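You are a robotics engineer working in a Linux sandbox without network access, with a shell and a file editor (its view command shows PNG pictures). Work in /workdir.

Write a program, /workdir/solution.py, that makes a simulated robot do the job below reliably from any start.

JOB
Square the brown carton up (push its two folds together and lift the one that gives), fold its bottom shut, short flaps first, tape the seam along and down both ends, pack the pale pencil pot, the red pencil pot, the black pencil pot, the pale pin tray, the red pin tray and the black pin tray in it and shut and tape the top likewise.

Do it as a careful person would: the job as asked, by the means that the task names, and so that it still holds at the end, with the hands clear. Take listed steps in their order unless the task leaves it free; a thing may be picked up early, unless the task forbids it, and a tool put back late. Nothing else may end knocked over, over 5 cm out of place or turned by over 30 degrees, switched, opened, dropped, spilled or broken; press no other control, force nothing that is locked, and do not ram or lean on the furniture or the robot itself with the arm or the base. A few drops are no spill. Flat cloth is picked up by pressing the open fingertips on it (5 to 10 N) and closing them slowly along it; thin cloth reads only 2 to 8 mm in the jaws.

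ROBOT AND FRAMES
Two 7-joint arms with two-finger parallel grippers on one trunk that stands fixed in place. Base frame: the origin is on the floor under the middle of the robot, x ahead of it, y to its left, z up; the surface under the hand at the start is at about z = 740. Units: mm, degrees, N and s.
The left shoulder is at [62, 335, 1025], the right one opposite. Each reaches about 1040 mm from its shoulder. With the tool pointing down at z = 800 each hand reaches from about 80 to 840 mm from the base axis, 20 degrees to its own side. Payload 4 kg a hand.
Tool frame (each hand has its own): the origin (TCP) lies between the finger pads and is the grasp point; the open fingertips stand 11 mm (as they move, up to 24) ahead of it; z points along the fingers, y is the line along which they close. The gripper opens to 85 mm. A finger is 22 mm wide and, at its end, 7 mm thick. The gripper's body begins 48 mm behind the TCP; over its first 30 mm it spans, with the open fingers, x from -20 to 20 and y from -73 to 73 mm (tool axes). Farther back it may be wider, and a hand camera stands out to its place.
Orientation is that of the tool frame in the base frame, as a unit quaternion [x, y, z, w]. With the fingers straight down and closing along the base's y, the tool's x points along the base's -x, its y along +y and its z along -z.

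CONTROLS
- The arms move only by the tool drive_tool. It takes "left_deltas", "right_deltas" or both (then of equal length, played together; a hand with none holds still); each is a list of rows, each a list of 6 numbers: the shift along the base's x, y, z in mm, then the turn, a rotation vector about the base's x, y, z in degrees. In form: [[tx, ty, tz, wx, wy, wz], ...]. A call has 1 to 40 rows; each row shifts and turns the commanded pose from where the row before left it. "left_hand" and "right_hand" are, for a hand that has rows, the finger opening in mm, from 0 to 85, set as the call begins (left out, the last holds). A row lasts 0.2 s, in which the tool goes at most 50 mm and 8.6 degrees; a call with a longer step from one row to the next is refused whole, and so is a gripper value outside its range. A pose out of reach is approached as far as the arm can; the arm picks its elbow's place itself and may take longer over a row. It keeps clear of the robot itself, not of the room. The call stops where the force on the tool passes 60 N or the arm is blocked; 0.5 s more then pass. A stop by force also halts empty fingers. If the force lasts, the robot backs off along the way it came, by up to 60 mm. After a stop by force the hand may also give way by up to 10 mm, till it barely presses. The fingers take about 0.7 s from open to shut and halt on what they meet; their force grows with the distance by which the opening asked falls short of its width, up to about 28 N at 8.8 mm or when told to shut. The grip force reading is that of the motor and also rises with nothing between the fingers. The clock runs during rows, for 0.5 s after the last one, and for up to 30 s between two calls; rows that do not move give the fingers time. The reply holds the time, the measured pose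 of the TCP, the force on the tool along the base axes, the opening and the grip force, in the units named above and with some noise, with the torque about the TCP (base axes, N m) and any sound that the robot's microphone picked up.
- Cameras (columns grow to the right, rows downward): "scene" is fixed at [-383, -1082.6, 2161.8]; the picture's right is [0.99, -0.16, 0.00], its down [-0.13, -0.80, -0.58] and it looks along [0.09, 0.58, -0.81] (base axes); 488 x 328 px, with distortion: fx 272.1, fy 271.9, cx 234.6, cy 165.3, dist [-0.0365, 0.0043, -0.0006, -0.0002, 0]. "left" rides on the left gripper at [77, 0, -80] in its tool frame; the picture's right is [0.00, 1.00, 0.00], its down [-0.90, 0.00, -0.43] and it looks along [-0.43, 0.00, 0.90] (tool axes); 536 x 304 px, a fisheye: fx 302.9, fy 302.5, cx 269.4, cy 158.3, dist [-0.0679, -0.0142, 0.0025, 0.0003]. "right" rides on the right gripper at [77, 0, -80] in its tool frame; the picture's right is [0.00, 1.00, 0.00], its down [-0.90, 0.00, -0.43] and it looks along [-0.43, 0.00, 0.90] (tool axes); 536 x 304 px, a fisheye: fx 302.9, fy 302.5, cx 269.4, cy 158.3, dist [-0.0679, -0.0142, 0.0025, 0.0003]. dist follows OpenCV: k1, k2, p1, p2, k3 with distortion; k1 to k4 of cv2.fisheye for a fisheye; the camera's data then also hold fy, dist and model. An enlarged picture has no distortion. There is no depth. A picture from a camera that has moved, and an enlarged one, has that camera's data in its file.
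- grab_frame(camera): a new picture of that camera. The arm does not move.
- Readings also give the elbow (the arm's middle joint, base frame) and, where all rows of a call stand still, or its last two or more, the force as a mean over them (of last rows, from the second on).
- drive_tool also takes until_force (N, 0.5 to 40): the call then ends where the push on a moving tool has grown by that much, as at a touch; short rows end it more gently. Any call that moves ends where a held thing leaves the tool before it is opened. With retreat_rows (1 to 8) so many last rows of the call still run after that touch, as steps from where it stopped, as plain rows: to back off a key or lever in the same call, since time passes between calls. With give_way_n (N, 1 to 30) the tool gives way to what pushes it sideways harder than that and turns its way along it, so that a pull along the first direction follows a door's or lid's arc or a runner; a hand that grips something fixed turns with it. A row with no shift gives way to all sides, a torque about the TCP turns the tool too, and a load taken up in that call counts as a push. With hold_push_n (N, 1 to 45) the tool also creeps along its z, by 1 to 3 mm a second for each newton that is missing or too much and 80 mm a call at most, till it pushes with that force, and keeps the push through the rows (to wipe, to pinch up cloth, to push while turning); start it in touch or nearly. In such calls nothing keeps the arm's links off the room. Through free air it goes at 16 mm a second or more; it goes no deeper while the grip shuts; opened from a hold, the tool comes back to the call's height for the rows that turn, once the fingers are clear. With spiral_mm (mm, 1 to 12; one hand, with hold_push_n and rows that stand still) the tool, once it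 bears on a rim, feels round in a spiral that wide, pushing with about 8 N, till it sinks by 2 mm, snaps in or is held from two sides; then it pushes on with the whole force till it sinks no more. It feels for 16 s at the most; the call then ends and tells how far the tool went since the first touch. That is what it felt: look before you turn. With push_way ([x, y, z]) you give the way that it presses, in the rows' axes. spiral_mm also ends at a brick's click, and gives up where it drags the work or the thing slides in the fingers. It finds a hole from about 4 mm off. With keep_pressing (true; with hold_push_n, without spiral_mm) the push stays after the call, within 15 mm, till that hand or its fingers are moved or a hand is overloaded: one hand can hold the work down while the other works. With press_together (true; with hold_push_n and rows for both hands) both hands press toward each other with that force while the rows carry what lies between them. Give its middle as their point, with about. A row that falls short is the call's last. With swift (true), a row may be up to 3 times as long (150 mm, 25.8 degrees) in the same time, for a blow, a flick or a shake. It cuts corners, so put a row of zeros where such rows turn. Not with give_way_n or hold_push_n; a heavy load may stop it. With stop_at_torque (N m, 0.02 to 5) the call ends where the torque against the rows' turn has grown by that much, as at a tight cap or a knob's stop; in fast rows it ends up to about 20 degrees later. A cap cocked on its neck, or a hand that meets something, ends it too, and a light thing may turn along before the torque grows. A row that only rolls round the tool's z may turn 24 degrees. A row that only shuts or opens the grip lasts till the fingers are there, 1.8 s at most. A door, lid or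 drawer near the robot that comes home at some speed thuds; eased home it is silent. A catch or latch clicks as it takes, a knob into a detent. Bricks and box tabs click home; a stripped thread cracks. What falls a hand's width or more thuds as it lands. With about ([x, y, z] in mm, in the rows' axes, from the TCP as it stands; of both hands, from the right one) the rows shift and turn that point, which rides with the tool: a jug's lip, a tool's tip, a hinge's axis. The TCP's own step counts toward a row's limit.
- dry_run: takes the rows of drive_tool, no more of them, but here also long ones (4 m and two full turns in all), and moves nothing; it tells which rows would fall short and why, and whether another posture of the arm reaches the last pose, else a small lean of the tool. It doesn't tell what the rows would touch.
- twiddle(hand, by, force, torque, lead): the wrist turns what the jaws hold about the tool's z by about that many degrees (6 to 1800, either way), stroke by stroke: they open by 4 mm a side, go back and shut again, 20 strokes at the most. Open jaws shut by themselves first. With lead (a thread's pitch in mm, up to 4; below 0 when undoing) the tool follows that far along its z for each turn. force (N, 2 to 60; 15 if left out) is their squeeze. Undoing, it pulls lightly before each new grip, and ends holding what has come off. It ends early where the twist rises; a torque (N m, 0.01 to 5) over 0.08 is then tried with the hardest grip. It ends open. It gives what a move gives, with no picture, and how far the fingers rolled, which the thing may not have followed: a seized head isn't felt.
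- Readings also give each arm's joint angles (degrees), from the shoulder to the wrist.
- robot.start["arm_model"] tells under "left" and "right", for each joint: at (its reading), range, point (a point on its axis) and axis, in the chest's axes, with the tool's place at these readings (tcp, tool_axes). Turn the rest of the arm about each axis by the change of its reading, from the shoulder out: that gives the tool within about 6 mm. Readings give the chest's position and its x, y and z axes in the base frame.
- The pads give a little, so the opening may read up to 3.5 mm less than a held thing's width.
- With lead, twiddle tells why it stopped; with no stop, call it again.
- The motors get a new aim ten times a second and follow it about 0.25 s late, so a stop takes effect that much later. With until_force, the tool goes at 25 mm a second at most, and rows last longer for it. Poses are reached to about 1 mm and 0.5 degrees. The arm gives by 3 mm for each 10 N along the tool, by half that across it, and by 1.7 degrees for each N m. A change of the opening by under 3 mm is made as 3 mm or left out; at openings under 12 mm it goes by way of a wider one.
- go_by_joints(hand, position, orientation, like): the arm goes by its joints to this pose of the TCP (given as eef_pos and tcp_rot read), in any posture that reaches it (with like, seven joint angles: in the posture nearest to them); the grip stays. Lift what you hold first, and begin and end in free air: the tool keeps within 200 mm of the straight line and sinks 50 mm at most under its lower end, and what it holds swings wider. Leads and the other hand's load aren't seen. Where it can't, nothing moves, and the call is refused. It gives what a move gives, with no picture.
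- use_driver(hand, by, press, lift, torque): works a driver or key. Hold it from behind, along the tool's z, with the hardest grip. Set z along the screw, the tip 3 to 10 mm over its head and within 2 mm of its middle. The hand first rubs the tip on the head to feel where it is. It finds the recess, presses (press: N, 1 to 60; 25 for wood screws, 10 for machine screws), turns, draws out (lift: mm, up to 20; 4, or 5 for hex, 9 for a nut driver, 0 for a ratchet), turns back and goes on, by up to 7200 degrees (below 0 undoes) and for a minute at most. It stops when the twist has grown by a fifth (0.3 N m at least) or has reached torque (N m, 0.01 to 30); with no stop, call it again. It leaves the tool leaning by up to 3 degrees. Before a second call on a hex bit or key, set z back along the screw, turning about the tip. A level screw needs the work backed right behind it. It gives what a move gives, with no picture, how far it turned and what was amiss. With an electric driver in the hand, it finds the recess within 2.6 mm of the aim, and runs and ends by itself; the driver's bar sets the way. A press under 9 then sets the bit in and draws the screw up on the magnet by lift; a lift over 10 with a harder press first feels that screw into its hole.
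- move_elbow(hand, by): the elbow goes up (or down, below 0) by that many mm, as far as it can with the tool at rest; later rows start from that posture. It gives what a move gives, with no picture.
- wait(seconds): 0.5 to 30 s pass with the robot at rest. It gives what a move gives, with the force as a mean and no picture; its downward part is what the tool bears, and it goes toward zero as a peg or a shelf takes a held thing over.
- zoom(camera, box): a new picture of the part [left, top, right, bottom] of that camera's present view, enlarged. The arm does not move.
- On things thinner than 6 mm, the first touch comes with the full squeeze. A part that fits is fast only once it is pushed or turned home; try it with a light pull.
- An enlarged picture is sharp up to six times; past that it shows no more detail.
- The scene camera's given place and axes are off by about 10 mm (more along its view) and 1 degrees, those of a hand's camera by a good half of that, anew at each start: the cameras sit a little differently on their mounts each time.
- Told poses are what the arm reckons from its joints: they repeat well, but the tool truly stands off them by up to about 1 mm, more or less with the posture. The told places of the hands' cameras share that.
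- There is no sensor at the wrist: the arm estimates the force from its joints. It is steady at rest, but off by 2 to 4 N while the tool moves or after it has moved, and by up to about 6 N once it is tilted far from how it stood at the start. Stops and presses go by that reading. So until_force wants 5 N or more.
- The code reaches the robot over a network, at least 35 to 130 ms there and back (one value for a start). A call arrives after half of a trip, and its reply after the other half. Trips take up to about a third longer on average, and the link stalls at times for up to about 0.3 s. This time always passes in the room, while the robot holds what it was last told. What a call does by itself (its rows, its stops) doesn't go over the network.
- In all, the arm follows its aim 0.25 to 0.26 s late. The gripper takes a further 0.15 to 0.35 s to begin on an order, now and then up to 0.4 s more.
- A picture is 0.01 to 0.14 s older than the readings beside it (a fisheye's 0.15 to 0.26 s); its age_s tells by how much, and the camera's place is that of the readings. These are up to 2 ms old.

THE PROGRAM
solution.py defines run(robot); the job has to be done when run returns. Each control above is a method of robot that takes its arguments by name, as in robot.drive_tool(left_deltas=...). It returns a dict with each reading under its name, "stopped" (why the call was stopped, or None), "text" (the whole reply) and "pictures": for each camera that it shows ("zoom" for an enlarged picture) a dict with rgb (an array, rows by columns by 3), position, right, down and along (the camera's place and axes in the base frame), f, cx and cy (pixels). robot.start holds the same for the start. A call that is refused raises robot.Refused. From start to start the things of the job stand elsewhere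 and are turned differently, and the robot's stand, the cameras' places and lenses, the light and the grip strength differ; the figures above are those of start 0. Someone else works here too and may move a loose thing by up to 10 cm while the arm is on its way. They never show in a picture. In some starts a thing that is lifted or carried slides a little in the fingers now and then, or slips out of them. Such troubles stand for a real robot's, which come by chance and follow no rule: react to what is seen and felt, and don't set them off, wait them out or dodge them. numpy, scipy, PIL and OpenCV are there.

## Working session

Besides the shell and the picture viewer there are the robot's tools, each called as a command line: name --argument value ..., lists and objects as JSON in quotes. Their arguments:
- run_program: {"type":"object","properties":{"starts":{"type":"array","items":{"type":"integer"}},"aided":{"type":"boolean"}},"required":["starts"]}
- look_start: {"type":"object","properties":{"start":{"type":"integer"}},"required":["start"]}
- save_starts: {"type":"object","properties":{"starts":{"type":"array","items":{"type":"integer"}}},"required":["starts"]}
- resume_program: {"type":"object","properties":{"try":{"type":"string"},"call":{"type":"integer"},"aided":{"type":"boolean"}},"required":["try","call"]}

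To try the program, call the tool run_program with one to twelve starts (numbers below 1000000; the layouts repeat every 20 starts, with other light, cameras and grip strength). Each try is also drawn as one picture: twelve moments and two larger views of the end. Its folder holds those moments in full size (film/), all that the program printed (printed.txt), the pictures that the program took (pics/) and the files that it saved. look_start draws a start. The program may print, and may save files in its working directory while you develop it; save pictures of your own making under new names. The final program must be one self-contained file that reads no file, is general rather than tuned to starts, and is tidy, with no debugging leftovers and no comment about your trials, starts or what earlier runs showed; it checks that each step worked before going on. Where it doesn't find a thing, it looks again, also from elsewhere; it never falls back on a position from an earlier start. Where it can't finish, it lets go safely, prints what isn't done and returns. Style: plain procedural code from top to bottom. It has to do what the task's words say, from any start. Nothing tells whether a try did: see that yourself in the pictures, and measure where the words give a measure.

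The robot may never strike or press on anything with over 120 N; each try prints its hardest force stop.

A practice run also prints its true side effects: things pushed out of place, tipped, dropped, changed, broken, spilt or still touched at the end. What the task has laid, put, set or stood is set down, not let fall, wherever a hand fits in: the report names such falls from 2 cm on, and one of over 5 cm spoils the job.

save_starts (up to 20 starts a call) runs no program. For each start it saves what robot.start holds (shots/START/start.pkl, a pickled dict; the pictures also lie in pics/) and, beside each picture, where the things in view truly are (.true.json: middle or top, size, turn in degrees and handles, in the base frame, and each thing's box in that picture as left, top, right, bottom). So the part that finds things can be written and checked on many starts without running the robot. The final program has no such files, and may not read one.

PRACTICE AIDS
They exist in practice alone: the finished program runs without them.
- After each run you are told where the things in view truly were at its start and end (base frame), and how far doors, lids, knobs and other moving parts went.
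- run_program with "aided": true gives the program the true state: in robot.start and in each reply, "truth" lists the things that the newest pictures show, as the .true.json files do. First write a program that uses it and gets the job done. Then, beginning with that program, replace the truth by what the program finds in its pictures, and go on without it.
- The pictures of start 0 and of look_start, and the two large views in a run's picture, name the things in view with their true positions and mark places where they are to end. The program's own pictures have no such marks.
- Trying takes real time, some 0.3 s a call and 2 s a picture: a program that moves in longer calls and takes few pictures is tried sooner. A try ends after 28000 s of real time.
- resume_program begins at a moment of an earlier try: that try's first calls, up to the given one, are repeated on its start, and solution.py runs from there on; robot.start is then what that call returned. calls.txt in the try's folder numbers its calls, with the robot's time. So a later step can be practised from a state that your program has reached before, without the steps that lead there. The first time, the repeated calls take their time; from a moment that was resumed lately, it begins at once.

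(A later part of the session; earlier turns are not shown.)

run_program --starts '[103,104,105,106,107,109,110,111,113,114,117,119]'

```text
start 103: the program ran to its end; ended at 1171 s after 442 calls; force stops 0; side effects: none; picture: runs/088_start103/film.png
truly, at the start (base frame, mm): brown carton middle [373.0, -155.0, 742.0], turned -90.0 degrees; pale pencil pot middle [572.0, 179.0, 775.0], turned -32.0 degrees; brown carton inside top [331.0, -155.0, 823.0], turned -90.0 degrees; red pencil pot middle [383.0, 103.0, 775.0], turned -168.0 degrees; black pencil pot middle [235.0, 185.0, 775.0], turned 3.0 degrees; pale pin tray middle [545.0, -47.0, 757.0], turned -80.0 degrees; red pin tray middle [345.0, 256.0, 757.0], turned 152.0 degrees; black pin tray middle [581.0, 64.0, 757.0], turned 144.0 degrees; leaflet middle [707.0, -235.0, 873.0], turned -90.0 degrees; brown carton back top flap middle [462.0, -315.0, 751.0], turned to 0.0 degrees (shut 90.0, open 0.0); brown carton front top flap middle [462.0, -155.0, 742.0], turned to 0.0 degrees (shut 90.0, open 0.0); brown carton left top flap middle [458.0, -125.0, 748.0], turned to 0.0 degrees (shut 90.0, open 0.0); brown carton back wall middle [373.0, -315.0, 751.0], turned to 178.0 degrees (shut 90.0, open 0.0); brown carton left wall middle [373.0, -125.0, 748.0], turned to 2.0 degrees (shut 90.0, open 0.0); brown carton back bottom flap middle [284.0, -315.0, 751.0], turned to 0.0 degrees (shut 90.0, open 0.0); brown carton left bottom flap middle [288.0, -125.0, 748.0], turned to 0.0 degrees (shut 90.0, open 0.0)
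truly, at the end (base frame, mm): brown carton middle [518.0, -307.0, 790.0], turned -80.0 degrees; paper label middle [496.0, 670.0, 816.0], turned -90.0 degrees; peen hammer middle [278.0, 662.0, 788.0], turned -90.0 degrees; red tape gun middle [392.0, -568.0, 769.0], turned 11.0 degrees; label feeder middle [549.0, 670.0, 777.0], turned -90.0 degrees; brown carton right top flap middle [449.0, -393.0, 834.0], turned to 90.0 degrees (shut 90.0, open 0.0); brown carton right wall middle [457.0, -433.0, 790.0], turned to 88.7 degrees (shut 90.0, open 0.0)
truly, parts that move: brown carton back top flap turns from 90 (shut) to 0 (open) degrees: 0 at the start, -33.9 to 90.3 on the way, 90.2 at the end; brown carton front top flap turns from 90 (shut) to 0 (open) degrees: 0 at the start, -41.9 to 90.3 on the way, 90.2 at the end; brown carton left top flap turns from 90 (shut) to 0 (open) degrees: 0 at the start, 0 to 92.4 on the way, 89.9 at the end; brown carton back wall turns from 90 (shut) to 0 (open) degrees: 178 at the start, 46 to 178 on the way, 91.3 at the end; brown carton left wall turns from 90 (shut) to 0 (open) degrees: 2 at the start, 2 to 134 on the way, 88.7 at the end; brown carton back bottom flap turns from 90 (shut) to 0 (open) degrees: 0 at the start, -2.9 to 90.3 on the way, 90 at the end; brown carton left bottom flap turns from 90 (shut) to 0 (open) degrees: 0 at the start, 0 to 94 on the way, 89.7 at the end; brown carton front bottom flap turns from 90 (shut) to 0 (open) degrees: 0 at the start, 0 to 90.4 on the way, 90 at the end

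start 104: the program ran to its end; ended at 1234 s after 468 calls; force stops 0; side effects: none; picture: runs/088_start104/film.png
truly, at the start (base frame, mm): brown carton middle [381.0, -76.0, 742.0], turned -74.0 degrees; pale pencil pot middle [309.0, 294.0, 775.0], turned -42.0 degrees; brown carton inside top [341.0, -88.0, 823.0], turned -74.0 degrees; red pencil pot middle [541.0, 389.0, 775.0], turned 91.0 degrees; black pencil pot middle [590.0, 230.0, 775.0], turned 129.0 degrees; pale pin tray middle [363.0, 117.0, 757.0], turned -155.0 degrees; red pin tray middle [448.0, 236.0, 757.0], turned 152.0 degrees; black pin tray middle [553.0, 86.0, 757.0], turned -90.0 degrees; brown carton left wall middle [373.0, -47.0, 748.0], turned to 2.0 degrees (shut 90.0, open 0.0); brown carton left top flap middle [454.0, -23.0, 748.0], turned to 0.0 degrees (shut 90.0, open 0.0); brown carton left bottom flap middle [291.0, -71.0, 748.0], turned to 0.0 degrees (shut 90.0, open 0.0); brown carton front top flap middle [466.0, -51.0, 742.0], turned to 0.0 degrees (shut 90.0, open 0.0); brown carton front bottom flap middle [296.0, -101.0, 742.0], turned to 0.0 degrees (shut 90.0, open 0.0); brown carton back wall middle [426.0, -230.0, 751.0], turned to 178.0 degrees (shut 90.0, open 0.0); brown carton back top flap middle [511.0, -205.0, 751.0], turned to 0.0 degrees (shut 90.0, open 0.0); brown carton back bottom flap middle [341.0, -254.0, 751.0], turned to 0.0 degrees (shut 90.0, open 0.0)
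truly, at the end (base frame, mm): brown carton middle [447.0, -361.0, 790.0], turned -90.0 degrees; peen hammer middle [328.0, 762.0, 788.0], turned -90.0 degrees; paper label middle [546.0, 770.0, 816.0], turned -90.0 degrees; brown carton right top flap middle [366.0, -433.0, 834.0], turned to 89.9 degrees (shut 90.0, open 0.0); brown carton right wall middle [366.0, -474.0, 790.0], turned to 89.7 degrees (shut 90.0, open 0.0); label feeder middle [599.0, 770.0, 777.0], turned -90.0 degrees; brown carton back top flap middle [324.0, -362.0, 838.0], turned to 90.1 degrees (shut 90.0, open 0.0); brown carton front top flap middle [406.0, -361.0, 838.0], turned to 90.2 degrees (shut 90.0, open 0.0); red tape gun middle [540.0, -509.0, 769.0], turned -1.0 degrees
truly, parts that move: brown carton left wall turns from 90 (shut) to 0 (open) degrees: 2 at the start, 2 to 134.5 on the way, 89.7 at the end; brown carton left top flap turns from 90 (shut) to 0 (open) degrees: 0 at the start, 0 to 93.7 on the way, 89.9 at the end; brown carton left bottom flap turns from 90 (shut) to 0 (open) degrees: 0 at the start, 0 to 93.7 on the way, 89.7 at the end; brown carton front top flap turns from 90 (shut) to 0 (open) degrees: 0 at the start, -37.4 to 90.3 on the way, 90.2 at the end; brown carton front bottom flap turns from 90 (shut) to 0 (open) degrees: 0 at the start, 0 to 90.5 on the way, 90 at the end; brown carton back wall turns from 90 (shut) to 0 (open) degrees: 178 at the start, 45.5 to 178 on the way, 90.3 at the end; brown carton back top flap turns from 90 (shut) to 0 (open) degrees: 0 at the start, -38.6 to 90.5 on the way, 90.1 at the end; brown carton back bottom flap turns from 90 (shut) to 0 (open) degrees: 0 at the start, -3.5 to 90.3 on the way, 90 at the end

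start 105: the program ran to its end; ended at 1276 s after 514 calls; force stops 0; side effects: none; picture: runs/088_start105/film.png
truly, at the start (base frame, mm): brown carton middle [373.0, -55.0, 742.0], turned -90.0 degrees; pale pencil pot middle [498.0, 364.0, 775.0], turned 46.0 degrees; brown carton inside top [331.0, -55.0, 823.0], turned -90.0 degrees; red pencil pot middle [409.0, 317.0, 775.0], turned 32.0 degrees; black pencil pot middle [312.0, 293.0, 775.0], turned 23.0 degrees; pale pin tray middle [268.0, 160.0, 757.0], turned -118.0 degrees; red pin tray middle [415.0, 140.0, 757.0], turned -15.0 degrees; black pin tray middle [583.0, 216.0, 757.0], turned 24.0 degrees; brown carton left top flap middle [458.0, -25.0, 748.0], turned to 0.0 degrees (shut 90.0, open 0.0); brown carton front top flap middle [462.0, -55.0, 742.0], turned to 0.0 degrees (shut 90.0, open 0.0); brown carton left wall middle [373.0, -25.0, 748.0], turned to 2.0 degrees (shut 90.0, open 0.0); leaflet middle [707.0, -135.0, 873.0], turned -90.0 degrees; brown carton back top flap middle [462.0, -215.0, 751.0], turned to 0.0 degrees (shut 90.0, open 0.0); brown carton back wall middle [373.0, -215.0, 751.0], turned to 178.0 degrees (shut 90.0, open 0.0); brown carton left bottom flap middle [288.0, -25.0, 748.0], turned to 0.0 degrees (shut 90.0, open 0.0); brown carton front bottom flap middle [284.0, -55.0, 742.0], turned to 0.0 degrees (shut 90.0, open 0.0)
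truly, at the end (base frame, mm): brown carton middle [516.0, -236.0, 790.0], turned -70.0 degrees; peen hammer middle [278.0, 762.0, 788.0], turned -90.0 degrees; red tape gun middle [398.0, -478.0, 769.0], turned 10.0 degrees
truly, parts that move: brown carton left top flap turns from 90 (shut) to 0 (open) degrees: 0 at the start, 0 to 94.5 on the way, 89.9 at the end; brown carton front top flap turns from 90 (shut) to 0 (open) degrees: 0 at the start, -39.6 to 90.3 on the way, 90.2 at the end; brown carton left wall turns from 90 (shut) to 0 (open) degrees: 2 at the start, 2 to 133.8 on the way, 89.7 at the end; brown carton back top flap turns from 90 (shut) to 0 (open) degrees: 0 at the start, -36 to 90.5 on the way, 90.2 at the end; brown carton back wall turns from 90 (shut) to 0 (open) degrees: 178 at the start, 46.2 to 178 on the way, 90.3 at the end; brown carton left bottom flap turns from 90 (shut) to 0 (open) degrees: 0 at the start, 0 to 93.3 on the way, 89.7 at the end; brown carton front bottom flap turns from 90 (shut) to 0 (open) degrees: 0 at the start, 0 to 90.4 on the way, 90 at the end; brown carton back bottom flap turns from 90 (shut) to 0 (open) degrees: 0 at the start, -3.5 to 90.3 on the way, 90 at the end
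Trouble while trying to pack the pale pin tray: the fingers missed the pale pin tray

start 106: the program ran to its end; ended at 1197 s after 480 calls; force stops 0; side effects: none; picture: runs/088_start106/film.png
truly, at the start (base frame, mm): brown carton middle [554.0, -135.0, 742.0], turned -114.0 degrees; pale pencil pot middle [470.0, 316.0, 775.0], turned 123.0 degrees; brown carton inside top [516.0, -118.0, 823.0], turned -114.0 degrees; red pencil pot middle [593.0, 303.0, 775.0], turned 141.0 degrees; black pencil pot middle [425.0, 182.0, 775.0], turned 172.0 degrees; pale pin tray middle [428.0, 88.0, 757.0], turned 42.0 degrees; red pin tray middle [537.0, 163.0, 757.0], turned 21.0 degrees; black pin tray middle [748.0, 122.0, 757.0], turned 135.0 degrees; brown carton back wall middle [488.0, -281.0, 751.0], turned to 178.0 degrees (shut 90.0, open 0.0); brown carton left wall middle [567.0, -108.0, 748.0], turned to 2.0 degrees (shut 90.0, open 0.0); brown carton back bottom flap middle [407.0, -244.0, 751.0], turned to 0.0 degrees (shut 90.0, open 0.0); brown carton front bottom flap middle [473.0, -99.0, 742.0], turned to 0.0 degrees (shut 90.0, open 0.0); brown carton left bottom flap middle [489.0, -73.0, 748.0], turned to 0.0 degrees (shut 90.0, open 0.0); brown carton back top flap middle [569.0, -318.0, 751.0], turned to 0.0 degrees (shut 90.0, open 0.0); brown carton front top flap middle [635.0, -172.0, 742.0], turned to 0.0 degrees (shut 90.0, open 0.0); brown carton left top flap middle [644.0, -143.0, 748.0], turned to 0.0 degrees (shut 90.0, open 0.0)
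truly, at the end (base frame, mm): brown carton middle [568.0, -252.0, 790.0], turned -69.0 degrees; peen hammer middle [428.0, 712.0, 788.0], turned -90.0 degrees; paper label middle [646.0, 720.0, 816.0], turned -90.0 degrees
truly, parts that move: brown carton back wall turns from 90 (shut) to 0 (open) degrees: 178 at the start, 46.1 to 178 on the way, 90.2 at the end; brown carton left wall turns from 90 (shut) to 0 (open) degrees: 2 at the start, 2 to 133.9 on the way, 89.8 at the end; brown carton back bottom flap turns from 90 (shut) to 0 (open) degrees: 0 at the start, -3.8 to 90.3 on the way, 90 at the end; brown carton front bottom flap turns from 90 (shut) to 0 (open) degrees: 0 at the start, 0 to 90.4 on the way, 90 at the end; brown carton left bottom flap turns from 90 (shut) to 0 (open) degrees: 0 at the start, 0 to 93.8 on the way, 89.7 at the end; brown carton back top flap turns from 90 (shut) to 0 (open) degrees: 0 at the start, -41.3 to 90.5 on the way, 90.1 at the end; brown carton front top flap turns from 90 (shut) to 0 (open) degrees: 0 at the start, -34.5 to 90.3 on the way, 90.3 at the end; brown carton left top flap turns from 90 (shut) to 0 (open) degrees: 0 at the start, 0 to 94.4 on the way, 90 at the end
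Trouble while trying to pack the pale pencil pot: the fingers missed the pale pencil pot

start 107: the program ran to its end; ended at 1502 s after 599 calls; force stops 0; side effects: none; picture: runs/088_start107/film.png
truly, at the start (base frame, mm): brown carton middle [349.0, -135.0, 742.0], turned -73.0 degrees; pale pencil pot middle [384.0, 294.0, 775.0], turned -53.0 degrees; brown carton inside top [308.0, -147.0, 823.0], turned -73.0 degrees; red pencil pot middle [576.0, 346.0, 775.0], turned -66.0 degrees; black pencil pot middle [497.0, 120.0, 775.0], turned 90.0 degrees; pale pin tray middle [399.0, 75.0, 757.0], turned -81.0 degrees; red pin tray middle [339.0, 194.0, 757.0], turned -88.0 degrees; black pin tray middle [618.0, 173.0, 757.0], turned 113.0 degrees; brown carton left top flap middle [421.0, -81.0, 748.0], turned to 0.0 degrees (shut 90.0, open 0.0); brown carton front top flap middle [434.0, -109.0, 742.0], turned to 0.0 degrees (shut 90.0, open 0.0); brown carton left wall middle [340.0, -106.0, 748.0], turned to 2.0 degrees (shut 90.0, open 0.0); brown carton back top flap middle [480.0, -262.0, 751.0], turned to 0.0 degrees (shut 90.0, open 0.0); brown carton left bottom flap middle [259.0, -130.0, 748.0], turned to 0.0 degrees (shut 90.0, open 0.0); brown carton back wall middle [395.0, -288.0, 751.0], turned to 178.0 degrees (shut 90.0, open 0.0); brown carton front bottom flap middle [264.0, -160.0, 742.0], turned to 0.0 degrees (shut 90.0, open 0.0); leaflet middle [761.0, -166.0, 873.0], turned -94.0 degrees
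truly, at the end (base frame, mm): brown carton middle [524.0, -269.0, 790.0], turned -69.0 degrees; peen hammer middle [328.0, 712.0, 788.0], turned -90.0 degrees; paper label middle [546.0, 720.0, 816.0], turned -90.0 degrees; label feeder middle [599.0, 720.0, 777.0], turned -90.0 degrees; red tape gun middle [555.0, -546.0, 769.0], turned 8.0 degrees; brown carton right top flap middle [473.0, -366.0, 834.0], turned to 89.9 degrees (shut 90.0, open 0.0)
truly, parts that move: brown carton left top flap turns from 90 (shut) to 0 (open) degrees: 0 at the start, 0 to 92.7 on the way, 89.9 at the end; brown carton front top flap turns from 90 (shut) to 0 (open) degrees: 0 at the start, -33.8 to 90.3 on the way, 90.2 at the end; brown carton left wall turns from 90 (shut) to 0 (open) degrees: 2 at the start, 2 to 135 on the way, 89.5 at the end; brown carton back top flap turns from 90 (shut) to 0 (open) degrees: 0 at the start, -41.3 to 90.4 on the way, 90.1 at the end; brown carton left bottom flap turns from 90 (shut) to 0 (open) degrees: 0 at the start, 0 to 93.4 on the way, 89.7 at the end; brown carton back wall turns from 90 (shut) to 0 (open) degrees: 178 at the start, 45 to 178 on the way, 90.5 at the end; brown carton front bottom flap turns from 90 (shut) to 0 (open) degrees: 0 at the start, 0 to 90.4 on the way, 90 at the end; brown carton back bottom flap turns from 90 (shut) to 0 (open) degrees: 0 at the start, -4.1 to 90.3 on the way, 90 at the end
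Trouble while trying to tape its bottom: the tape gun has slipped out of the fingers
Trouble while trying to tape its bottom: the tape does not cover the seam and both ends
Trouble while trying to tape its top: the tape gun has slipped out of the fingers

start 109: the program ran to its end; ended at 2299 s after 926 calls; force stops 0; side effects: none; picture: runs/088_start109/film.png
truly, at the start (base frame, mm): brown carton middle [408.0, -76.0, 742.0], turned -70.0 degrees; pale pencil pot middle [529.0, 251.0, 775.0], turned -121.0 degrees; brown carton inside top [368.0, -91.0, 823.0], turned -70.0 degrees; red pencil pot middle [541.0, 158.0, 775.0], turned -42.0 degrees; black pencil pot middle [695.0, 231.0, 775.0], turned -80.0 degrees; pale pin tray middle [349.0, 112.0, 757.0], turned 173.0 degrees; red pin tray middle [361.0, 202.0, 757.0], turned -169.0 degrees; black pin tray middle [451.0, 362.0, 757.0], turned 76.0 degrees; brown carton left top flap middle [478.0, -19.0, 748.0], turned to 0.0 degrees (shut 90.0, open 0.0); brown carton left wall middle [398.0, -48.0, 748.0], turned to 2.0 degrees (shut 90.0, open 0.0); brown carton front top flap middle [491.0, -46.0, 742.0], turned to 0.0 degrees (shut 90.0, open 0.0); brown carton left bottom flap middle [318.0, -77.0, 748.0], turned to 0.0 degrees (shut 90.0, open 0.0); brown carton back wall middle [462.0, -227.0, 751.0], turned to 178.0 degrees (shut 90.0, open 0.0); brown carton back top flap middle [545.0, -197.0, 751.0], turned to 0.0 degrees (shut 90.0, open 0.0); brown carton front bottom flap middle [324.0, -106.0, 742.0], turned to 0.0 degrees (shut 90.0, open 0.0); brown carton back bottom flap middle [378.0, -257.0, 751.0], turned to 0.0 degrees (shut 90.0, open 0.0)
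truly, at the end (base frame, mm): brown carton middle [507.0, -150.0, 790.0], turned -88.0 degrees; peen hammer middle [378.0, 762.0, 788.0], turned -90.0 degrees; paper label middle [596.0, 770.0, 816.0], turned -90.0 degrees; red tape gun middle [485.0, -567.0, 769.0], turned 14.0 degrees
truly, parts that move: brown carton left top flap turns from 90 (shut) to 0 (open) degrees: 0 at the start, 0 to 94.9 on the way, 90 at the end; brown carton left wall turns from 90 (shut) to 0 (open) degrees: 2 at the start, 2 to 135 on the way, 89.7 at the end; brown carton front top flap turns from 90 (shut) to 0 (open) degrees: 0 at the start, -32.8 to 90.3 on the way, 90.3 at the end; brown carton left bottom flap turns from 90 (shut) to 0 (open) degrees: 0 at the start, 0 to 94.2 on the way, 89.7 at the end; brown carton back wall turns from 90 (shut) to 0 (open) degrees: 178 at the start, 45 to 178 on the way, 90.3 at the end; brown carton back top flap turns from 90 (shut) to 0 (open) degrees: 0 at the start, -44.8 to 90.5 on the way, 90.2 at the end; brown carton front bottom flap turns from 90 (shut) to 0 (open) degrees: 0 at the start, 0 to 90.5 on the way, 90 at the end; brown carton back bottom flap turns from 90 (shut) to 0 (open) degrees: 0 at the start, -3.1 to 90.3 on the way, 90 at the end
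Trouble while trying to tape its top: the right hand did not get where it should
Trouble while trying to tape its top: the right hand did not get where it should
Trouble while trying to tape its top: the right hand did not get where it should
Trouble while trying to tape its top: the right hand did not get where it should
Trouble while trying to tape its top: the right hand did not get where it should
Trouble while trying to tape its top: the right hand did not get where it should
Trouble while trying to tape its top: the right hand did not get where it should
Trouble while trying to tape its top: the right hand did not get where it should
Trouble while trying to tape its top: the right hand did not get where it should
Not done: tape its top; put the tape gun back

start 110: the program ran to its end; ended at 1423 s after 552 calls; force stops 0; side effects: none; picture: runs/088_start110/film.png
truly, at the start (base frame, mm): pale pencil pot middle [387.0, 217.0, 775.0], turned -5.0 degrees; brown carton inside top [384.0, -63.0, 823.0], turned -89.0 degrees; red pencil pot middle [470.0, 246.0, 775.0], turned 85.0 degrees; black pencil pot middle [471.0, 387.0, 775.0], turned 67.0 degrees; pale pin tray middle [631.0, 229.0, 757.0], turned -2.0 degrees; red pin tray middle [367.0, 352.0, 757.0], turned -110.0 degrees; black pin tray middle [411.0, 92.0, 757.0], turned -179.0 degrees; brown carton left wall middle [425.0, -32.0, 748.0], turned to 2.0 degrees (shut 90.0, open 0.0); brown carton left top flap middle [510.0, -30.0, 748.0], turned to 0.0 degrees (shut 90.0, open 0.0); brown carton front top flap middle [515.0, -60.0, 742.0], turned to 0.0 degrees (shut 90.0, open 0.0); brown carton back wall middle [429.0, -222.0, 751.0], turned to 178.0 degrees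 (shut 90.0, open 0.0); brown carton left bottom flap middle [341.0, -34.0, 748.0], turned to 0.0 degrees (shut 90.0, open 0.0); brown carton front bottom flap middle [337.0, -64.0, 742.0], turned to 0.0 degrees (shut 90.0, open 0.0); brown carton back top flap middle [518.0, -220.0, 751.0], turned to 0.0 degrees (shut 90.0, open 0.0); brown carton back bottom flap middle [340.0, -224.0, 751.0], turned to 0.0 degrees (shut 90.0, open 0.0); leaflet middle [737.0, -88.0, 873.0], turned -94.0 degrees
truly, at the end (base frame, mm): brown carton middle [526.0, -276.0, 790.0], turned -70.0 degrees; peen hammer middle [328.0, 762.0, 788.0], turned -90.0 degrees; paper label middle [546.0, 770.0, 816.0], turned -90.0 degrees; label feeder middle [599.0, 770.0, 777.0], turned -90.0 degrees; brown carton right top flap middle [472.0, -372.0, 834.0], turned to 89.9 degrees (shut 90.0, open 0.0); brown carton right wall middle [487.0, -410.0, 790.0], turned to 88.9 degrees (shut 90.0, open 0.0)
truly, parts that move: brown carton left wall turns from 90 (shut) to 0 (open) degrees: 2 at the start, 2 to 134.1 on the way, 88.9 at the end; brown carton left top flap turns from 90 (shut) to 0 (open) degrees: 0 at the start, 0 to 94.2 on the way, 89.9 at the end; brown carton front top flap turns from 90 (shut) to 0 (open) degrees: 0 at the start, -42.6 to 90.3 on the way, 90.2 at the end; brown carton back wall turns from 90 (shut) to 0 (open) degrees: 178 at the start, 45.9 to 178 on the way, 91.1 at the end; brown carton left bottom flap turns from 90 (shut) to 0 (open) degrees: 0 at the start, 0 to 93.4 on the way, 89.7 at the end; brown carton front bottom flap turns from 90 (shut) to 0 (open) degrees: 0 at the start, 0 to 90.4 on the way, 90 at the end; brown carton back top flap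 turns from 90 (shut) to 0 (open) degrees: 0 at the start, -33 to 90.5 on the way, 90.1 at the end; brown carton back bottom flap turns from 90 (shut) to 0 (open) degrees: 0 at the start, -3.6 to 90.3 on the way, 90 at the end
Trouble while trying to pack the red pencil pot: the fingers missed the red pencil pot

start 111: the program ran to its end; ended at 1235 s after 474 calls; force stops 0; side effects: none; picture: runs/088_start111/film.png
truly, at the start (base frame, mm): brown carton middle [414.0, -228.0, 742.0], turned -99.0 degrees; pale pencil pot middle [227.0, 113.0, 775.0], turned 98.0 degrees; brown carton inside top [372.0, -221.0, 823.0], turned -99.0 degrees; red pencil pot middle [459.0, 10.0, 775.0], turned 152.0 degrees; black pencil pot middle [535.0, 145.0, 775.0], turned 62.0 degrees; pale pin tray middle [418.0, 167.0, 757.0], turned 126.0 degrees; red pin tray middle [247.0, -26.0, 757.0], turned -104.0 degrees; black pin tray middle [574.0, -9.0, 757.0], turned -3.0 degrees; brown carton back wall middle [388.0, -386.0, 751.0], turned to 178.0 degrees (shut 90.0, open 0.0); brown carton back top flap middle [475.0, -401.0, 751.0], turned to 0.0 degrees (shut 90.0, open 0.0); brown carton front top flap middle [501.0, -243.0, 742.0], turned to 0.0 degrees (shut 90.0, open 0.0); brown carton left top flap middle [503.0, -213.0, 748.0], turned to 0.0 degrees (shut 90.0, open 0.0); brown carton left wall middle [419.0, -199.0, 748.0], turned to 2.0 degrees (shut 90.0, open 0.0); brown carton back bottom flap middle [300.0, -371.0, 751.0], turned to 0.0 degrees (shut 90.0, open 0.0); leaflet middle [707.0, -335.0, 873.0], turned -90.0 degrees; brown carton front bottom flap middle [326.0, -214.0, 742.0], turned to 0.0 degrees (shut 90.0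, open 0.0)
truly, at the end (base frame, mm): brown carton middle [550.0, -327.0, 790.0], turned -79.0 degrees; peen hammer middle [278.0, 562.0, 788.0], turned -90.0 degrees; red tape gun middle [396.0, -673.0, 769.0], turned 9.0 degrees; paper label middle [496.0, 570.0, 816.0], turned -90.0 degrees; label feeder middle [549.0, 570.0, 777.0], turned -90.0 degrees; brown carton right top flap middle [482.0, -413.0, 834.0], turned to 89.9 degrees (shut 90.0, open 0.0); brown carton right wall middle [490.0, -453.0, 790.0], turned to 89.0 degrees (shut 90.0, open 0.0); brown carton back top flap middle [429.0, -352.0, 838.0], turned to 90.1 degrees (shut 90.0, open 0.0)
truly, parts that move: brown carton back wall turns from 90 (shut) to 0 (open) degrees: 178 at the start, 45.8 to 178 on the way, 91 at the end; brown carton back top flap turns from 90 (shut) to 0 (open) degrees: 0 at the start, -40.4 to 90.4 on the way, 90.1 at the end; brown carton front top flap turns from 90 (shut) to 0 (open) degrees: 0 at the start, -34.9 to 90.3 on the way, 90.2 at the end; brown carton left top flap turns from 90 (shut) to 0 (open) degrees: 0 at the start, 0 to 93.5 on the way, 89.9 at the end; brown carton left wall turns from 90 (shut) to 0 (open) degrees: 2 at the start, 2 to 134.2 on the way, 89 at the end; brown carton back bottom flap turns from 90 (shut) to 0 (open) degrees: 0 at the start, -2.9 to 90.3 on the way, 90 at the end; brown carton front bottom flap turns from 90 (shut) to 0 (open) degrees: 0 at the start, 0 to 90.5 on the way, 90 at the end; brown carton left bottom flap turns from 90 (shut) to 0 (open) degrees: 0 at the start, 0 to 94.3 on the way, 89.7 at the end
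Trouble while trying to pack the pale pencil pot: the fingers missed the pale pencil pot
Trouble while trying to pack the black pencil pot: the black pencil pot has slipped out of the fingers

start 113: the program ran to its end; ended at 1218 s after 483 calls; force stops 0; side effects: none; picture: runs/088_start113/film.png
truly, at the start (base frame, mm): brown carton middle [369.0, -77.0, 742.0], turned -78.0 degrees; pale pencil pot middle [414.0, 231.0, 775.0], turned 64.0 degrees; brown carton inside top [328.0, -86.0, 823.0], turned -78.0 degrees; red pencil pot middle [601.0, 334.0, 775.0], turned -49.0 degrees; black pencil pot middle [516.0, 229.0, 775.0], turned 90.0 degrees; pale pin tray middle [350.0, 115.0, 757.0], turned -107.0 degrees; red pin tray middle [477.0, 131.0, 757.0], turned -136.0 degrees; black pin tray middle [638.0, 198.0, 757.0], turned -10.0 degrees; brown carton left top flap middle [445.0, -30.0, 748.0], turned to 0.0 degrees (shut 90.0, open 0.0); brown carton front top flap middle [456.0, -59.0, 742.0], turned to 0.0 degrees (shut 90.0, open 0.0); brown carton left wall middle [362.0, -48.0, 748.0], turned to 2.0 degrees (shut 90.0, open 0.0); brown carton back top flap middle [490.0, -215.0, 751.0], turned to 0.0 degrees (shut 90.0, open 0.0); brown carton back wall middle [403.0, -234.0, 751.0], turned to 178.0 degrees (shut 90.0, open 0.0); brown carton left bottom flap middle [279.0, -66.0, 748.0], turned to 0.0 degrees (shut 90.0, open 0.0); brown carton front bottom flap middle [282.0, -96.0, 742.0], turned to 0.0 degrees (shut 90.0, open 0.0); brown carton back bottom flap middle [316.0, -253.0, 751.0], turned to 0.0 degrees (shut 90.0, open 0.0)
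truly, at the end (base frame, mm): brown carton middle [600.0, -171.0, 790.0], turned -71.0 degrees; peen hammer middle [328.0, 762.0, 788.0], turned -90.0 degrees; label feeder middle [599.0, 770.0, 777.0], turned -90.0 degrees
truly, parts that move: brown carton left top flap turns from 90 (shut) to 0 (open) degrees: 0 at the start, 0 to 94.6 on the way, 90 at the end; brown carton front top flap turns from 90 (shut) to 0 (open) degrees: 0 at the start, -40.1 to 90.3 on the way, 90.3 at the end; brown carton left wall turns from 90 (shut) to 0 (open) degrees: 2 at the start, 2 to 134 on the way, 88.9 at the end; brown carton back top flap turns from 90 (shut) to 0 (open) degrees: 0 at the start, -37.3 to 90.5 on the way, 90.2 at the end; brown carton back wall turns from 90 (shut) to 0 (open) degrees: 178 at the start, 46 to 178 on the way, 91.1 at the end; brown carton left bottom flap turns from 90 (shut) to 0 (open) degrees: 0 at the start, 0 to 93.8 on the way, 89.7 at the end; brown carton front bottom flap turns from 90 (shut) to 0 (open) degrees: 0 at the start, 0 to 90.4 on the way, 90 at the end; brown carton back bottom flap turns from 90 (shut) to 0 (open) degrees: 0 at the start, -3.7 to 90.3 on the way, 90 at the end

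start 114: the program ran to its end; ended at 1073 s after 407 calls; force stops 0; side effects: none; picture: runs/088_start114/film.png
truly, at the start (base frame, mm): brown carton middle [365.0, -180.0, 742.0], turned -98.0 degrees; pale pencil pot middle [258.0, 233.0, 775.0], turned 136.0 degrees; brown carton inside top [323.0, -173.0, 823.0], turned -98.0 degrees; red pencil pot middle [450.0, 117.0, 775.0], turned -104.0 degrees; black pencil pot middle [346.0, 183.0, 775.0], turned -20.0 degrees; pale pin tray middle [253.0, 109.0, 757.0], turned 95.0 degrees; red pin tray middle [434.0, 5.0, 757.0], turned -104.0 degrees; black pin tray middle [455.0, 245.0, 757.0], turned 73.0 degrees; brown carton left top flap middle [454.0, -162.0, 748.0], turned to 0.0 degrees (shut 90.0, open 0.0); brown carton left wall middle [370.0, -150.0, 748.0], turned to 2.0 degrees (shut 90.0, open 0.0); brown carton front top flap middle [453.0, -193.0, 742.0], turned to 0.0 degrees (shut 90.0, open 0.0); leaflet middle [653.0, -151.0, 873.0], turned -87.0 degrees; brown carton left bottom flap middle [285.0, -137.0, 748.0], turned to 0.0 degrees (shut 90.0, open 0.0); brown carton front bottom flap middle [277.0, -167.0, 742.0], turned to 0.0 degrees (shut 90.0, open 0.0); brown carton back top flap middle [429.0, -351.0, 751.0], turned to 0.0 degrees (shut 90.0, open 0.0); brown carton back wall middle [342.0, -338.0, 751.0], turned to 178.0 degrees (shut 90.0, open 0.0)
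truly, at the end (base frame, mm): brown carton middle [483.0, -290.0, 790.0], turned -69.0 degrees; paper label middle [496.0, 670.0, 816.0], turned -90.0 degrees; peen hammer middle [278.0, 662.0, 788.0], turned -90.0 degrees; label feeder middle [549.0, 670.0, 777.0], turned -90.0 degrees; red tape gun middle [484.0, -584.0, 769.0], turned 21.0 degrees; brown carton right top flap middle [431.0, -386.0, 834.0], turned to 90.0 degrees (shut 90.0, open 0.0); brown carton right wall middle [446.0, -424.0, 790.0], turned to 89.9 degrees (shut 90.0, open 0.0)
truly, parts that move: brown carton left top flap turns from 90 (shut) to 0 (open) degrees: 0 at the start, 0 to 94.6 on the way, 90 at the end; brown carton left wall turns from 90 (shut) to 0 (open) degrees: 2 at the start, 2 to 134.1 on the way, 89.9 at the end; brown carton front top flap turns from 90 (shut) to 0 (open) degrees: 0 at the start, -36.1 to 90.3 on the way, 90.3 at the end; brown carton left bottom flap turns from 90 (shut) to 0 (open) degrees: 0 at the start, 0 to 93.5 on the way, 89.7 at the end; brown carton front bottom flap turns from 90 (shut) to 0 (open) degrees: 0 at the start, 0 to 90.4 on the way, 90 at the end; brown carton back top flap turns from 90 (shut) to 0 (open) degrees: 0 at the start, -41 to 90.5 on the way, 90.2 at the end; brown carton back wall turns from 90 (shut) to 0 (open) degrees: 178 at the start, 45.9 to 178 on the way, 90.1 at the end; brown carton back bottom flap turns from 90 (shut) to 0 (open) degrees: 0 at the start, -3.4 to 90.3 on the way, 90 at the end

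start 117: the program ran to its end; ended at 1339 s after 540 calls; force stops 0; side effects: none; picture: runs/088_start117/film.png
truly, at the start (base frame, mm): brown carton middle [339.0, -158.0, 742.0], turned -82.0 degrees; pale pencil pot middle [378.0, 190.0, 775.0], turned -90.0 degrees; brown carton inside top [297.0, -164.0, 823.0], turned -82.0 degrees; red pencil pot middle [525.0, 189.0, 775.0], turned -163.0 degrees; black pencil pot middle [695.0, 141.0, 775.0], turned -176.0 degrees; pale pin tray middle [314.0, 29.0, 757.0], turned -144.0 degrees; red pin tray middle [467.0, 38.0, 757.0], turned 124.0 degrees; black pin tray middle [590.0, 55.0, 757.0], turned 164.0 degrees; brown carton left top flap middle [419.0, -116.0, 748.0], turned to 0.0 degrees (shut 90.0, open 0.0); brown carton front top flap middle [427.0, -145.0, 742.0], turned to 0.0 degrees (shut 90.0, open 0.0); brown carton left wall middle [335.0, -128.0, 748.0], turned to 2.0 degrees (shut 90.0, open 0.0); brown carton back top flap middle [450.0, -304.0, 751.0], turned to 0.0 degrees (shut 90.0, open 0.0); brown carton back wall middle [362.0, -316.0, 751.0], turned to 178.0 degrees (shut 90.0, open 0.0); brown carton left bottom flap middle [251.0, -140.0, 748.0], turned to 0.0 degrees (shut 90.0, open 0.0); brown carton front bottom flap middle [251.0, -171.0, 742.0], turned to 0.0 degrees (shut 90.0, open 0.0); brown carton back bottom flap middle [274.0, -329.0, 751.0], turned to 0.0 degrees (shut 90.0, open 0.0)
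truly, at the end (base frame, mm): brown carton middle [448.0, -339.0, 790.0], turned -91.0 degrees; brown carton right top flap middle [364.0, -412.0, 834.0], turned to 90.0 degrees (shut 90.0, open 0.0); brown carton right wall middle [364.0, -452.0, 790.0], turned to 88.3 degrees (shut 90.0, open 0.0); red tape gun middle [478.0, -526.0, 769.0], turned 18.0 degrees; brown carton back top flap middle [325.0, -342.0, 838.0], turned to 90.1 degrees (shut 90.0, open 0.0)
truly, parts that move: brown carton left top flap turns from 90 (shut) to 0 (open) degrees: 0 at the start, -0.1 to 95.3 on the way, 90 at the end; brown carton front top flap turns from 90 (shut) to 0 (open) degrees: 0 at the start, -36.5 to 90.3 on the way, 90.3 at the end; brown carton left wall turns from 90 (shut) to 0 (open) degrees: 2 at the start, 2 to 133.3 on the way, 88.3 at the end; brown carton back top flap turns from 90 (shut) to 0 (open) degrees: 0 at the start, -40.3 to 90.5 on the way, 90.1 at the end; brown carton back wall turns from 90 (shut) to 0 (open) degrees: 178 at the start, 46.7 to 178 on the way, 91.7 at the end; brown carton left bottom flap turns from 90 (shut) to 0 (open) degrees: 0 at the start, 0 to 93.8 on the way, 89.7 at the end; brown carton front bottom flap turns from 90 (shut) to 0 (open) degrees: 0 at the start, 0 to 90.4 on the way, 90 at the end; brown carton back bottom flap turns from 90 (shut) to 0 (open) degrees: 0 at the start, -3.1 to 90.3 on the way, 90 at the end
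Trouble while trying to tape its bottom: the tape gun has slipped out of the fingers
Trouble while trying to pack the red pencil pot: the fingers missed the red pencil pot

start 119: the program ran to its end; ended at 1062 s after 411 calls; force stops 0; side effects: none; picture: runs/088_start119/film.png
truly, at the start (base frame, mm): brown carton middle [399.0, -247.0, 742.0], turned -106.0 degrees; pale pencil pot middle [526.0, 191.0, 775.0], turned -63.0 degrees; brown carton inside top [358.0, -236.0, 823.0], turned -106.0 degrees; red pencil pot middle [348.0, 62.0, 775.0], turned -94.0 degrees; black pencil pot middle [412.0, -35.0, 775.0], turned -96.0 degrees; pale pin tray middle [311.0, -55.0, 757.0], turned -6.0 degrees; red pin tray middle [487.0, 53.0, 757.0], turned 83.0 degrees; black pin tray middle [635.0, -64.0, 757.0], turned 103.0 degrees; leaflet middle [680.0, -397.0, 873.0], turned -99.0 degrees; brown carton back top flap middle [440.0, -426.0, 751.0], turned to 0.0 degrees (shut 90.0, open 0.0); brown carton back wall middle [355.0, -401.0, 751.0], turned to 178.0 degrees (shut 90.0, open 0.0); brown carton front top flap middle [484.0, -272.0, 742.0], turned to 0.0 degrees (shut 90.0, open 0.0); brown carton left top flap middle [489.0, -242.0, 748.0], turned to 0.0 degrees (shut 90.0, open 0.0); brown carton left wall middle [407.0, -218.0, 748.0], turned to 2.0 degrees (shut 90.0, open 0.0); brown carton back bottom flap middle [270.0, -377.0, 751.0], turned to 0.0 degrees (shut 90.0, open 0.0); brown carton front bottom flap middle [313.0, -223.0, 742.0], turned to 0.0 degrees (shut 90.0, open 0.0)
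truly, at the end (base frame, mm): brown carton middle [477.0, -378.0, 790.0], turned -89.0 degrees; peen hammer middle [328.0, 562.0, 788.0], turned -90.0 degrees; brown carton right top flap middle [395.0, -451.0, 834.0], turned to 90.0 degrees (shut 90.0, open 0.0); red tape gun middle [477.0, -717.0, 769.0], turned -1.0 degrees; paper label middle [546.0, 570.0, 816.0], turned -90.0 degrees; brown carton right wall middle [396.0, -491.0, 790.0], turned to 89.6 degrees (shut 90.0, open 0.0); brown carton back top flap middle [354.0, -380.0, 838.0], turned to 90.1 degrees (shut 90.0, open 0.0); brown carton front top flap middle [436.0, -379.0, 838.0], turned to 90.2 degrees (shut 90.0, open 0.0); label feeder middle [599.0, 570.0, 777.0], turned -90.0 degrees; brown carton back wall middle [313.0, -381.0, 790.0], turned to 90.4 degrees (shut 90.0, open 0.0)
truly, parts that move: brown carton back top flap turns from 90 (shut) to 0 (open) degrees: 0 at the start, -32.8 to 90.5 on the way, 90.1 at the end; brown carton back wall turns from 90 (shut) to 0 (open) degrees: 178 at the start, 46.1 to 178 on the way, 90.4 at the end; brown carton front top flap turns from 90 (shut) to 0 (open) degrees: 0 at the start, -43.5 to 90.3 on the way, 90.2 at the end; brown carton left top flap turns from 90 (shut) to 0 (open) degrees: 0 at the start, -0.1 to 93.7 on the way, 90 at the end; brown carton left wall turns from 90 (shut) to 0 (open) degrees: 2 at the start, 2 to 133.9 on the way, 89.6 at the end; brown carton back bottom flap turns from 90 (shut) to 0 (open) degrees: 0 at the start, -3 to 90.3 on the way, 90 at the end; brown carton front bottom flap turns from 90 (shut) to 0 (open) degrees: 0 at the start, 0 to 90.5 on the way, 90 at the end; brown carton left bottom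 flap turns from 90 (shut) to 0 (open) degrees: 0 at the start, 0 to 93.5 on the way, 89.7 at the end
```

```bash
cd /workdir; ls; ls -d */ | head -50; wc -l s/*.py; cat w/chk.py
```

```text
pics
runs
s
s_bak1
s_bak10
s_bak11
s_bak12
s_bak13
s_bak2
s_bak3
s_bak4
s_bak5
s_bak6
s_bak7
s_bak8
s_bak9
shots
solution.py
start0
w
pics/
runs/
s/
s_bak1/
s_bak10/
s_bak11/
s_bak12/
s_bak13/
s_bak2/
s_bak3/
s_bak4/
s_bak5/
s_bak6/
s_bak7/
s_bak8/
s_bak9/
shots/
start0/
w/
   136 s/a_head.py
   247 s/b_move.py
   367 s/c_see.py
   515 s/d_plan.py
   101 s/dev.py
   764 s/e_job.py
  2130 total
# chk.py runs... : bottom tape, contents, top tape from the program's own pictures
import sys,glob,json,cv2,numpy as np
rows=[]
for run in sys.argv[1:]:
    fs=[f for f in sorted(glob.glob(f'/workdir/runs/{run}/pics/*.png'),key=lambda f:int(f.split('/')[-1].split('_')[0])) if 'scene' not in f]
    P=[np.array(json.load(open(f[:-4]+'.json'))['position']) for f in fs]; N=[int(f.split('/')[-1].split('_')[0]) for f in fs]
    pairs=[(i,np.linalg.norm(P[i]-P[i+1]),P[i][2]) for i in range(len(fs)-1) if N[i+1]-N[i]==1 and 'left' in fs[i] and 'right' in fs[i+1]]
    tape=[i for i,d,z in pairs if abs(d-600)<6 and abs(z-1150)<6]
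    looks=[i for i,d,z in pairs if abs(d-420)<6 and abs(z-1200)<6 and i<tape[-1]]
    def red(i):
        im=cv2.imread(fs[i]).astype(float)[80:220,200:340]; return ((im[...,2]>2.0*im[...,1])&(im[...,2]>25)).sum()*(np.median(im.mean(2))<0.62*np.median(cv2.imread(fs[i]).mean(2)))
    full=[i for i in looks if red(i)+red(i+1)>150][-1]
    bottom=[i for i in tape if i<full][-1]
    row=[cv2.imread(fs[j])[45:255,138:398] for i in (bottom,full,tape[-1]) for j in (i,i+1)]
    row=np.hstack(row).copy(); cv2.putText(row,run[-3:]+' %d'%len(tape),(2,14),0,.5,(0,255,255),1); rows.append(row)
cv2.imwrite('/workdir/w/o.png',np.vstack(rows))
```

```bash
cd /workdir; python3 w/chk.py 088_start103 088_start104 088_start105 088_start106 088_start107 088_start110; ls runs | tail -14
```

```text
087_start98
087_start99
088_start103
088_start104
088_start105
088_start106
088_start107
088_start109
088_start110
088_start111
088_start113
088_start114
088_start117
088_start119
```

View /workdir/w/o.png

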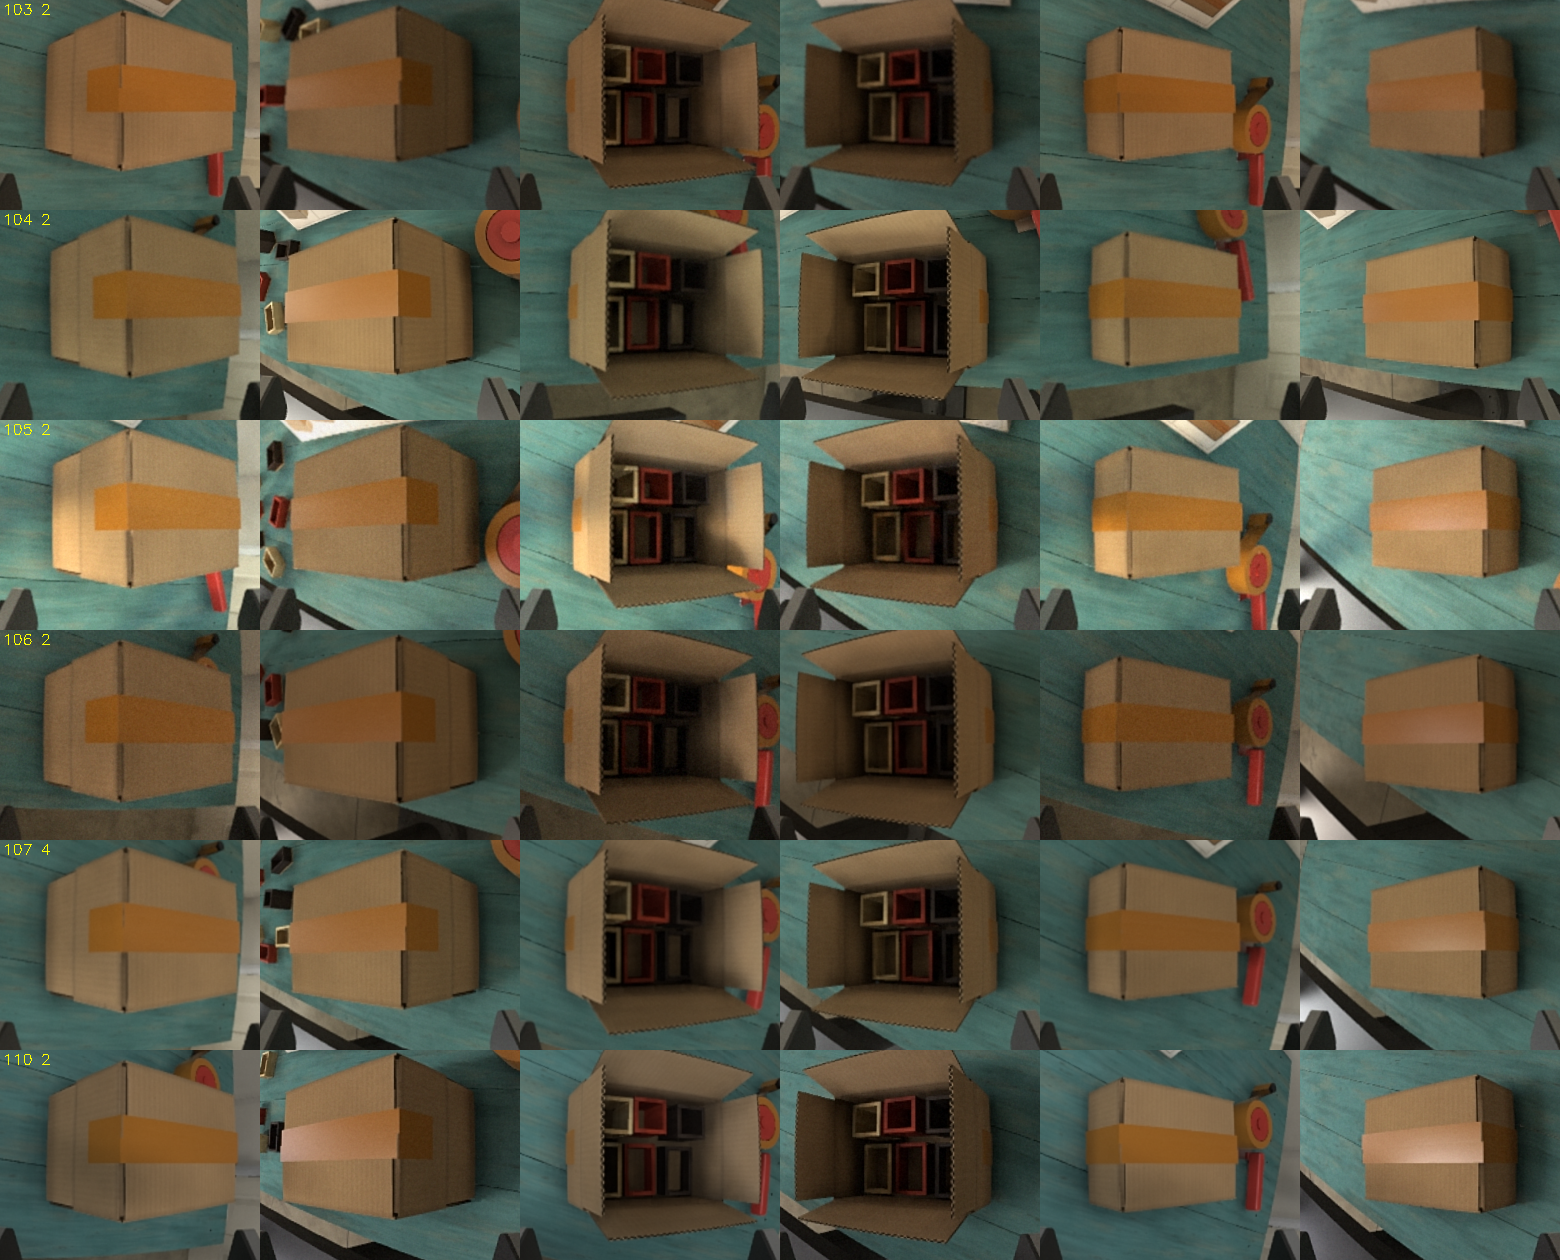

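```bash
cd /workdir; python3 w/chk.py 088_start111 088_start113 088_start114 088_start117 088_start119; cat runs/088_start109/printed.txt; ls runs/088_start109; wc -l runs/088_start109/calls.txt
```

```text
Trouble while trying to tape its top: the right hand did not get where it should
Trouble while trying to tape its top: the right hand did not get where it should
Trouble while trying to tape its top: the right hand did not get where it should
Trouble while trying to tape its top: the right hand did not get where it should
Trouble while trying to tape its top: the right hand did not get where it should
Trouble while trying to tape its top: the right hand did not get where it should
Trouble while trying to tape its top: the right hand did not get where it should
Trouble while trying to tape its top: the right hand did not get where it should
Trouble while trying to tape its top: the right hand did not get where it should
Not done: tape its top; put the tape gun back
calls.txt
film
film.png
pics
printed.txt
solution.py
926 runs/088_start109/calls.txt
```

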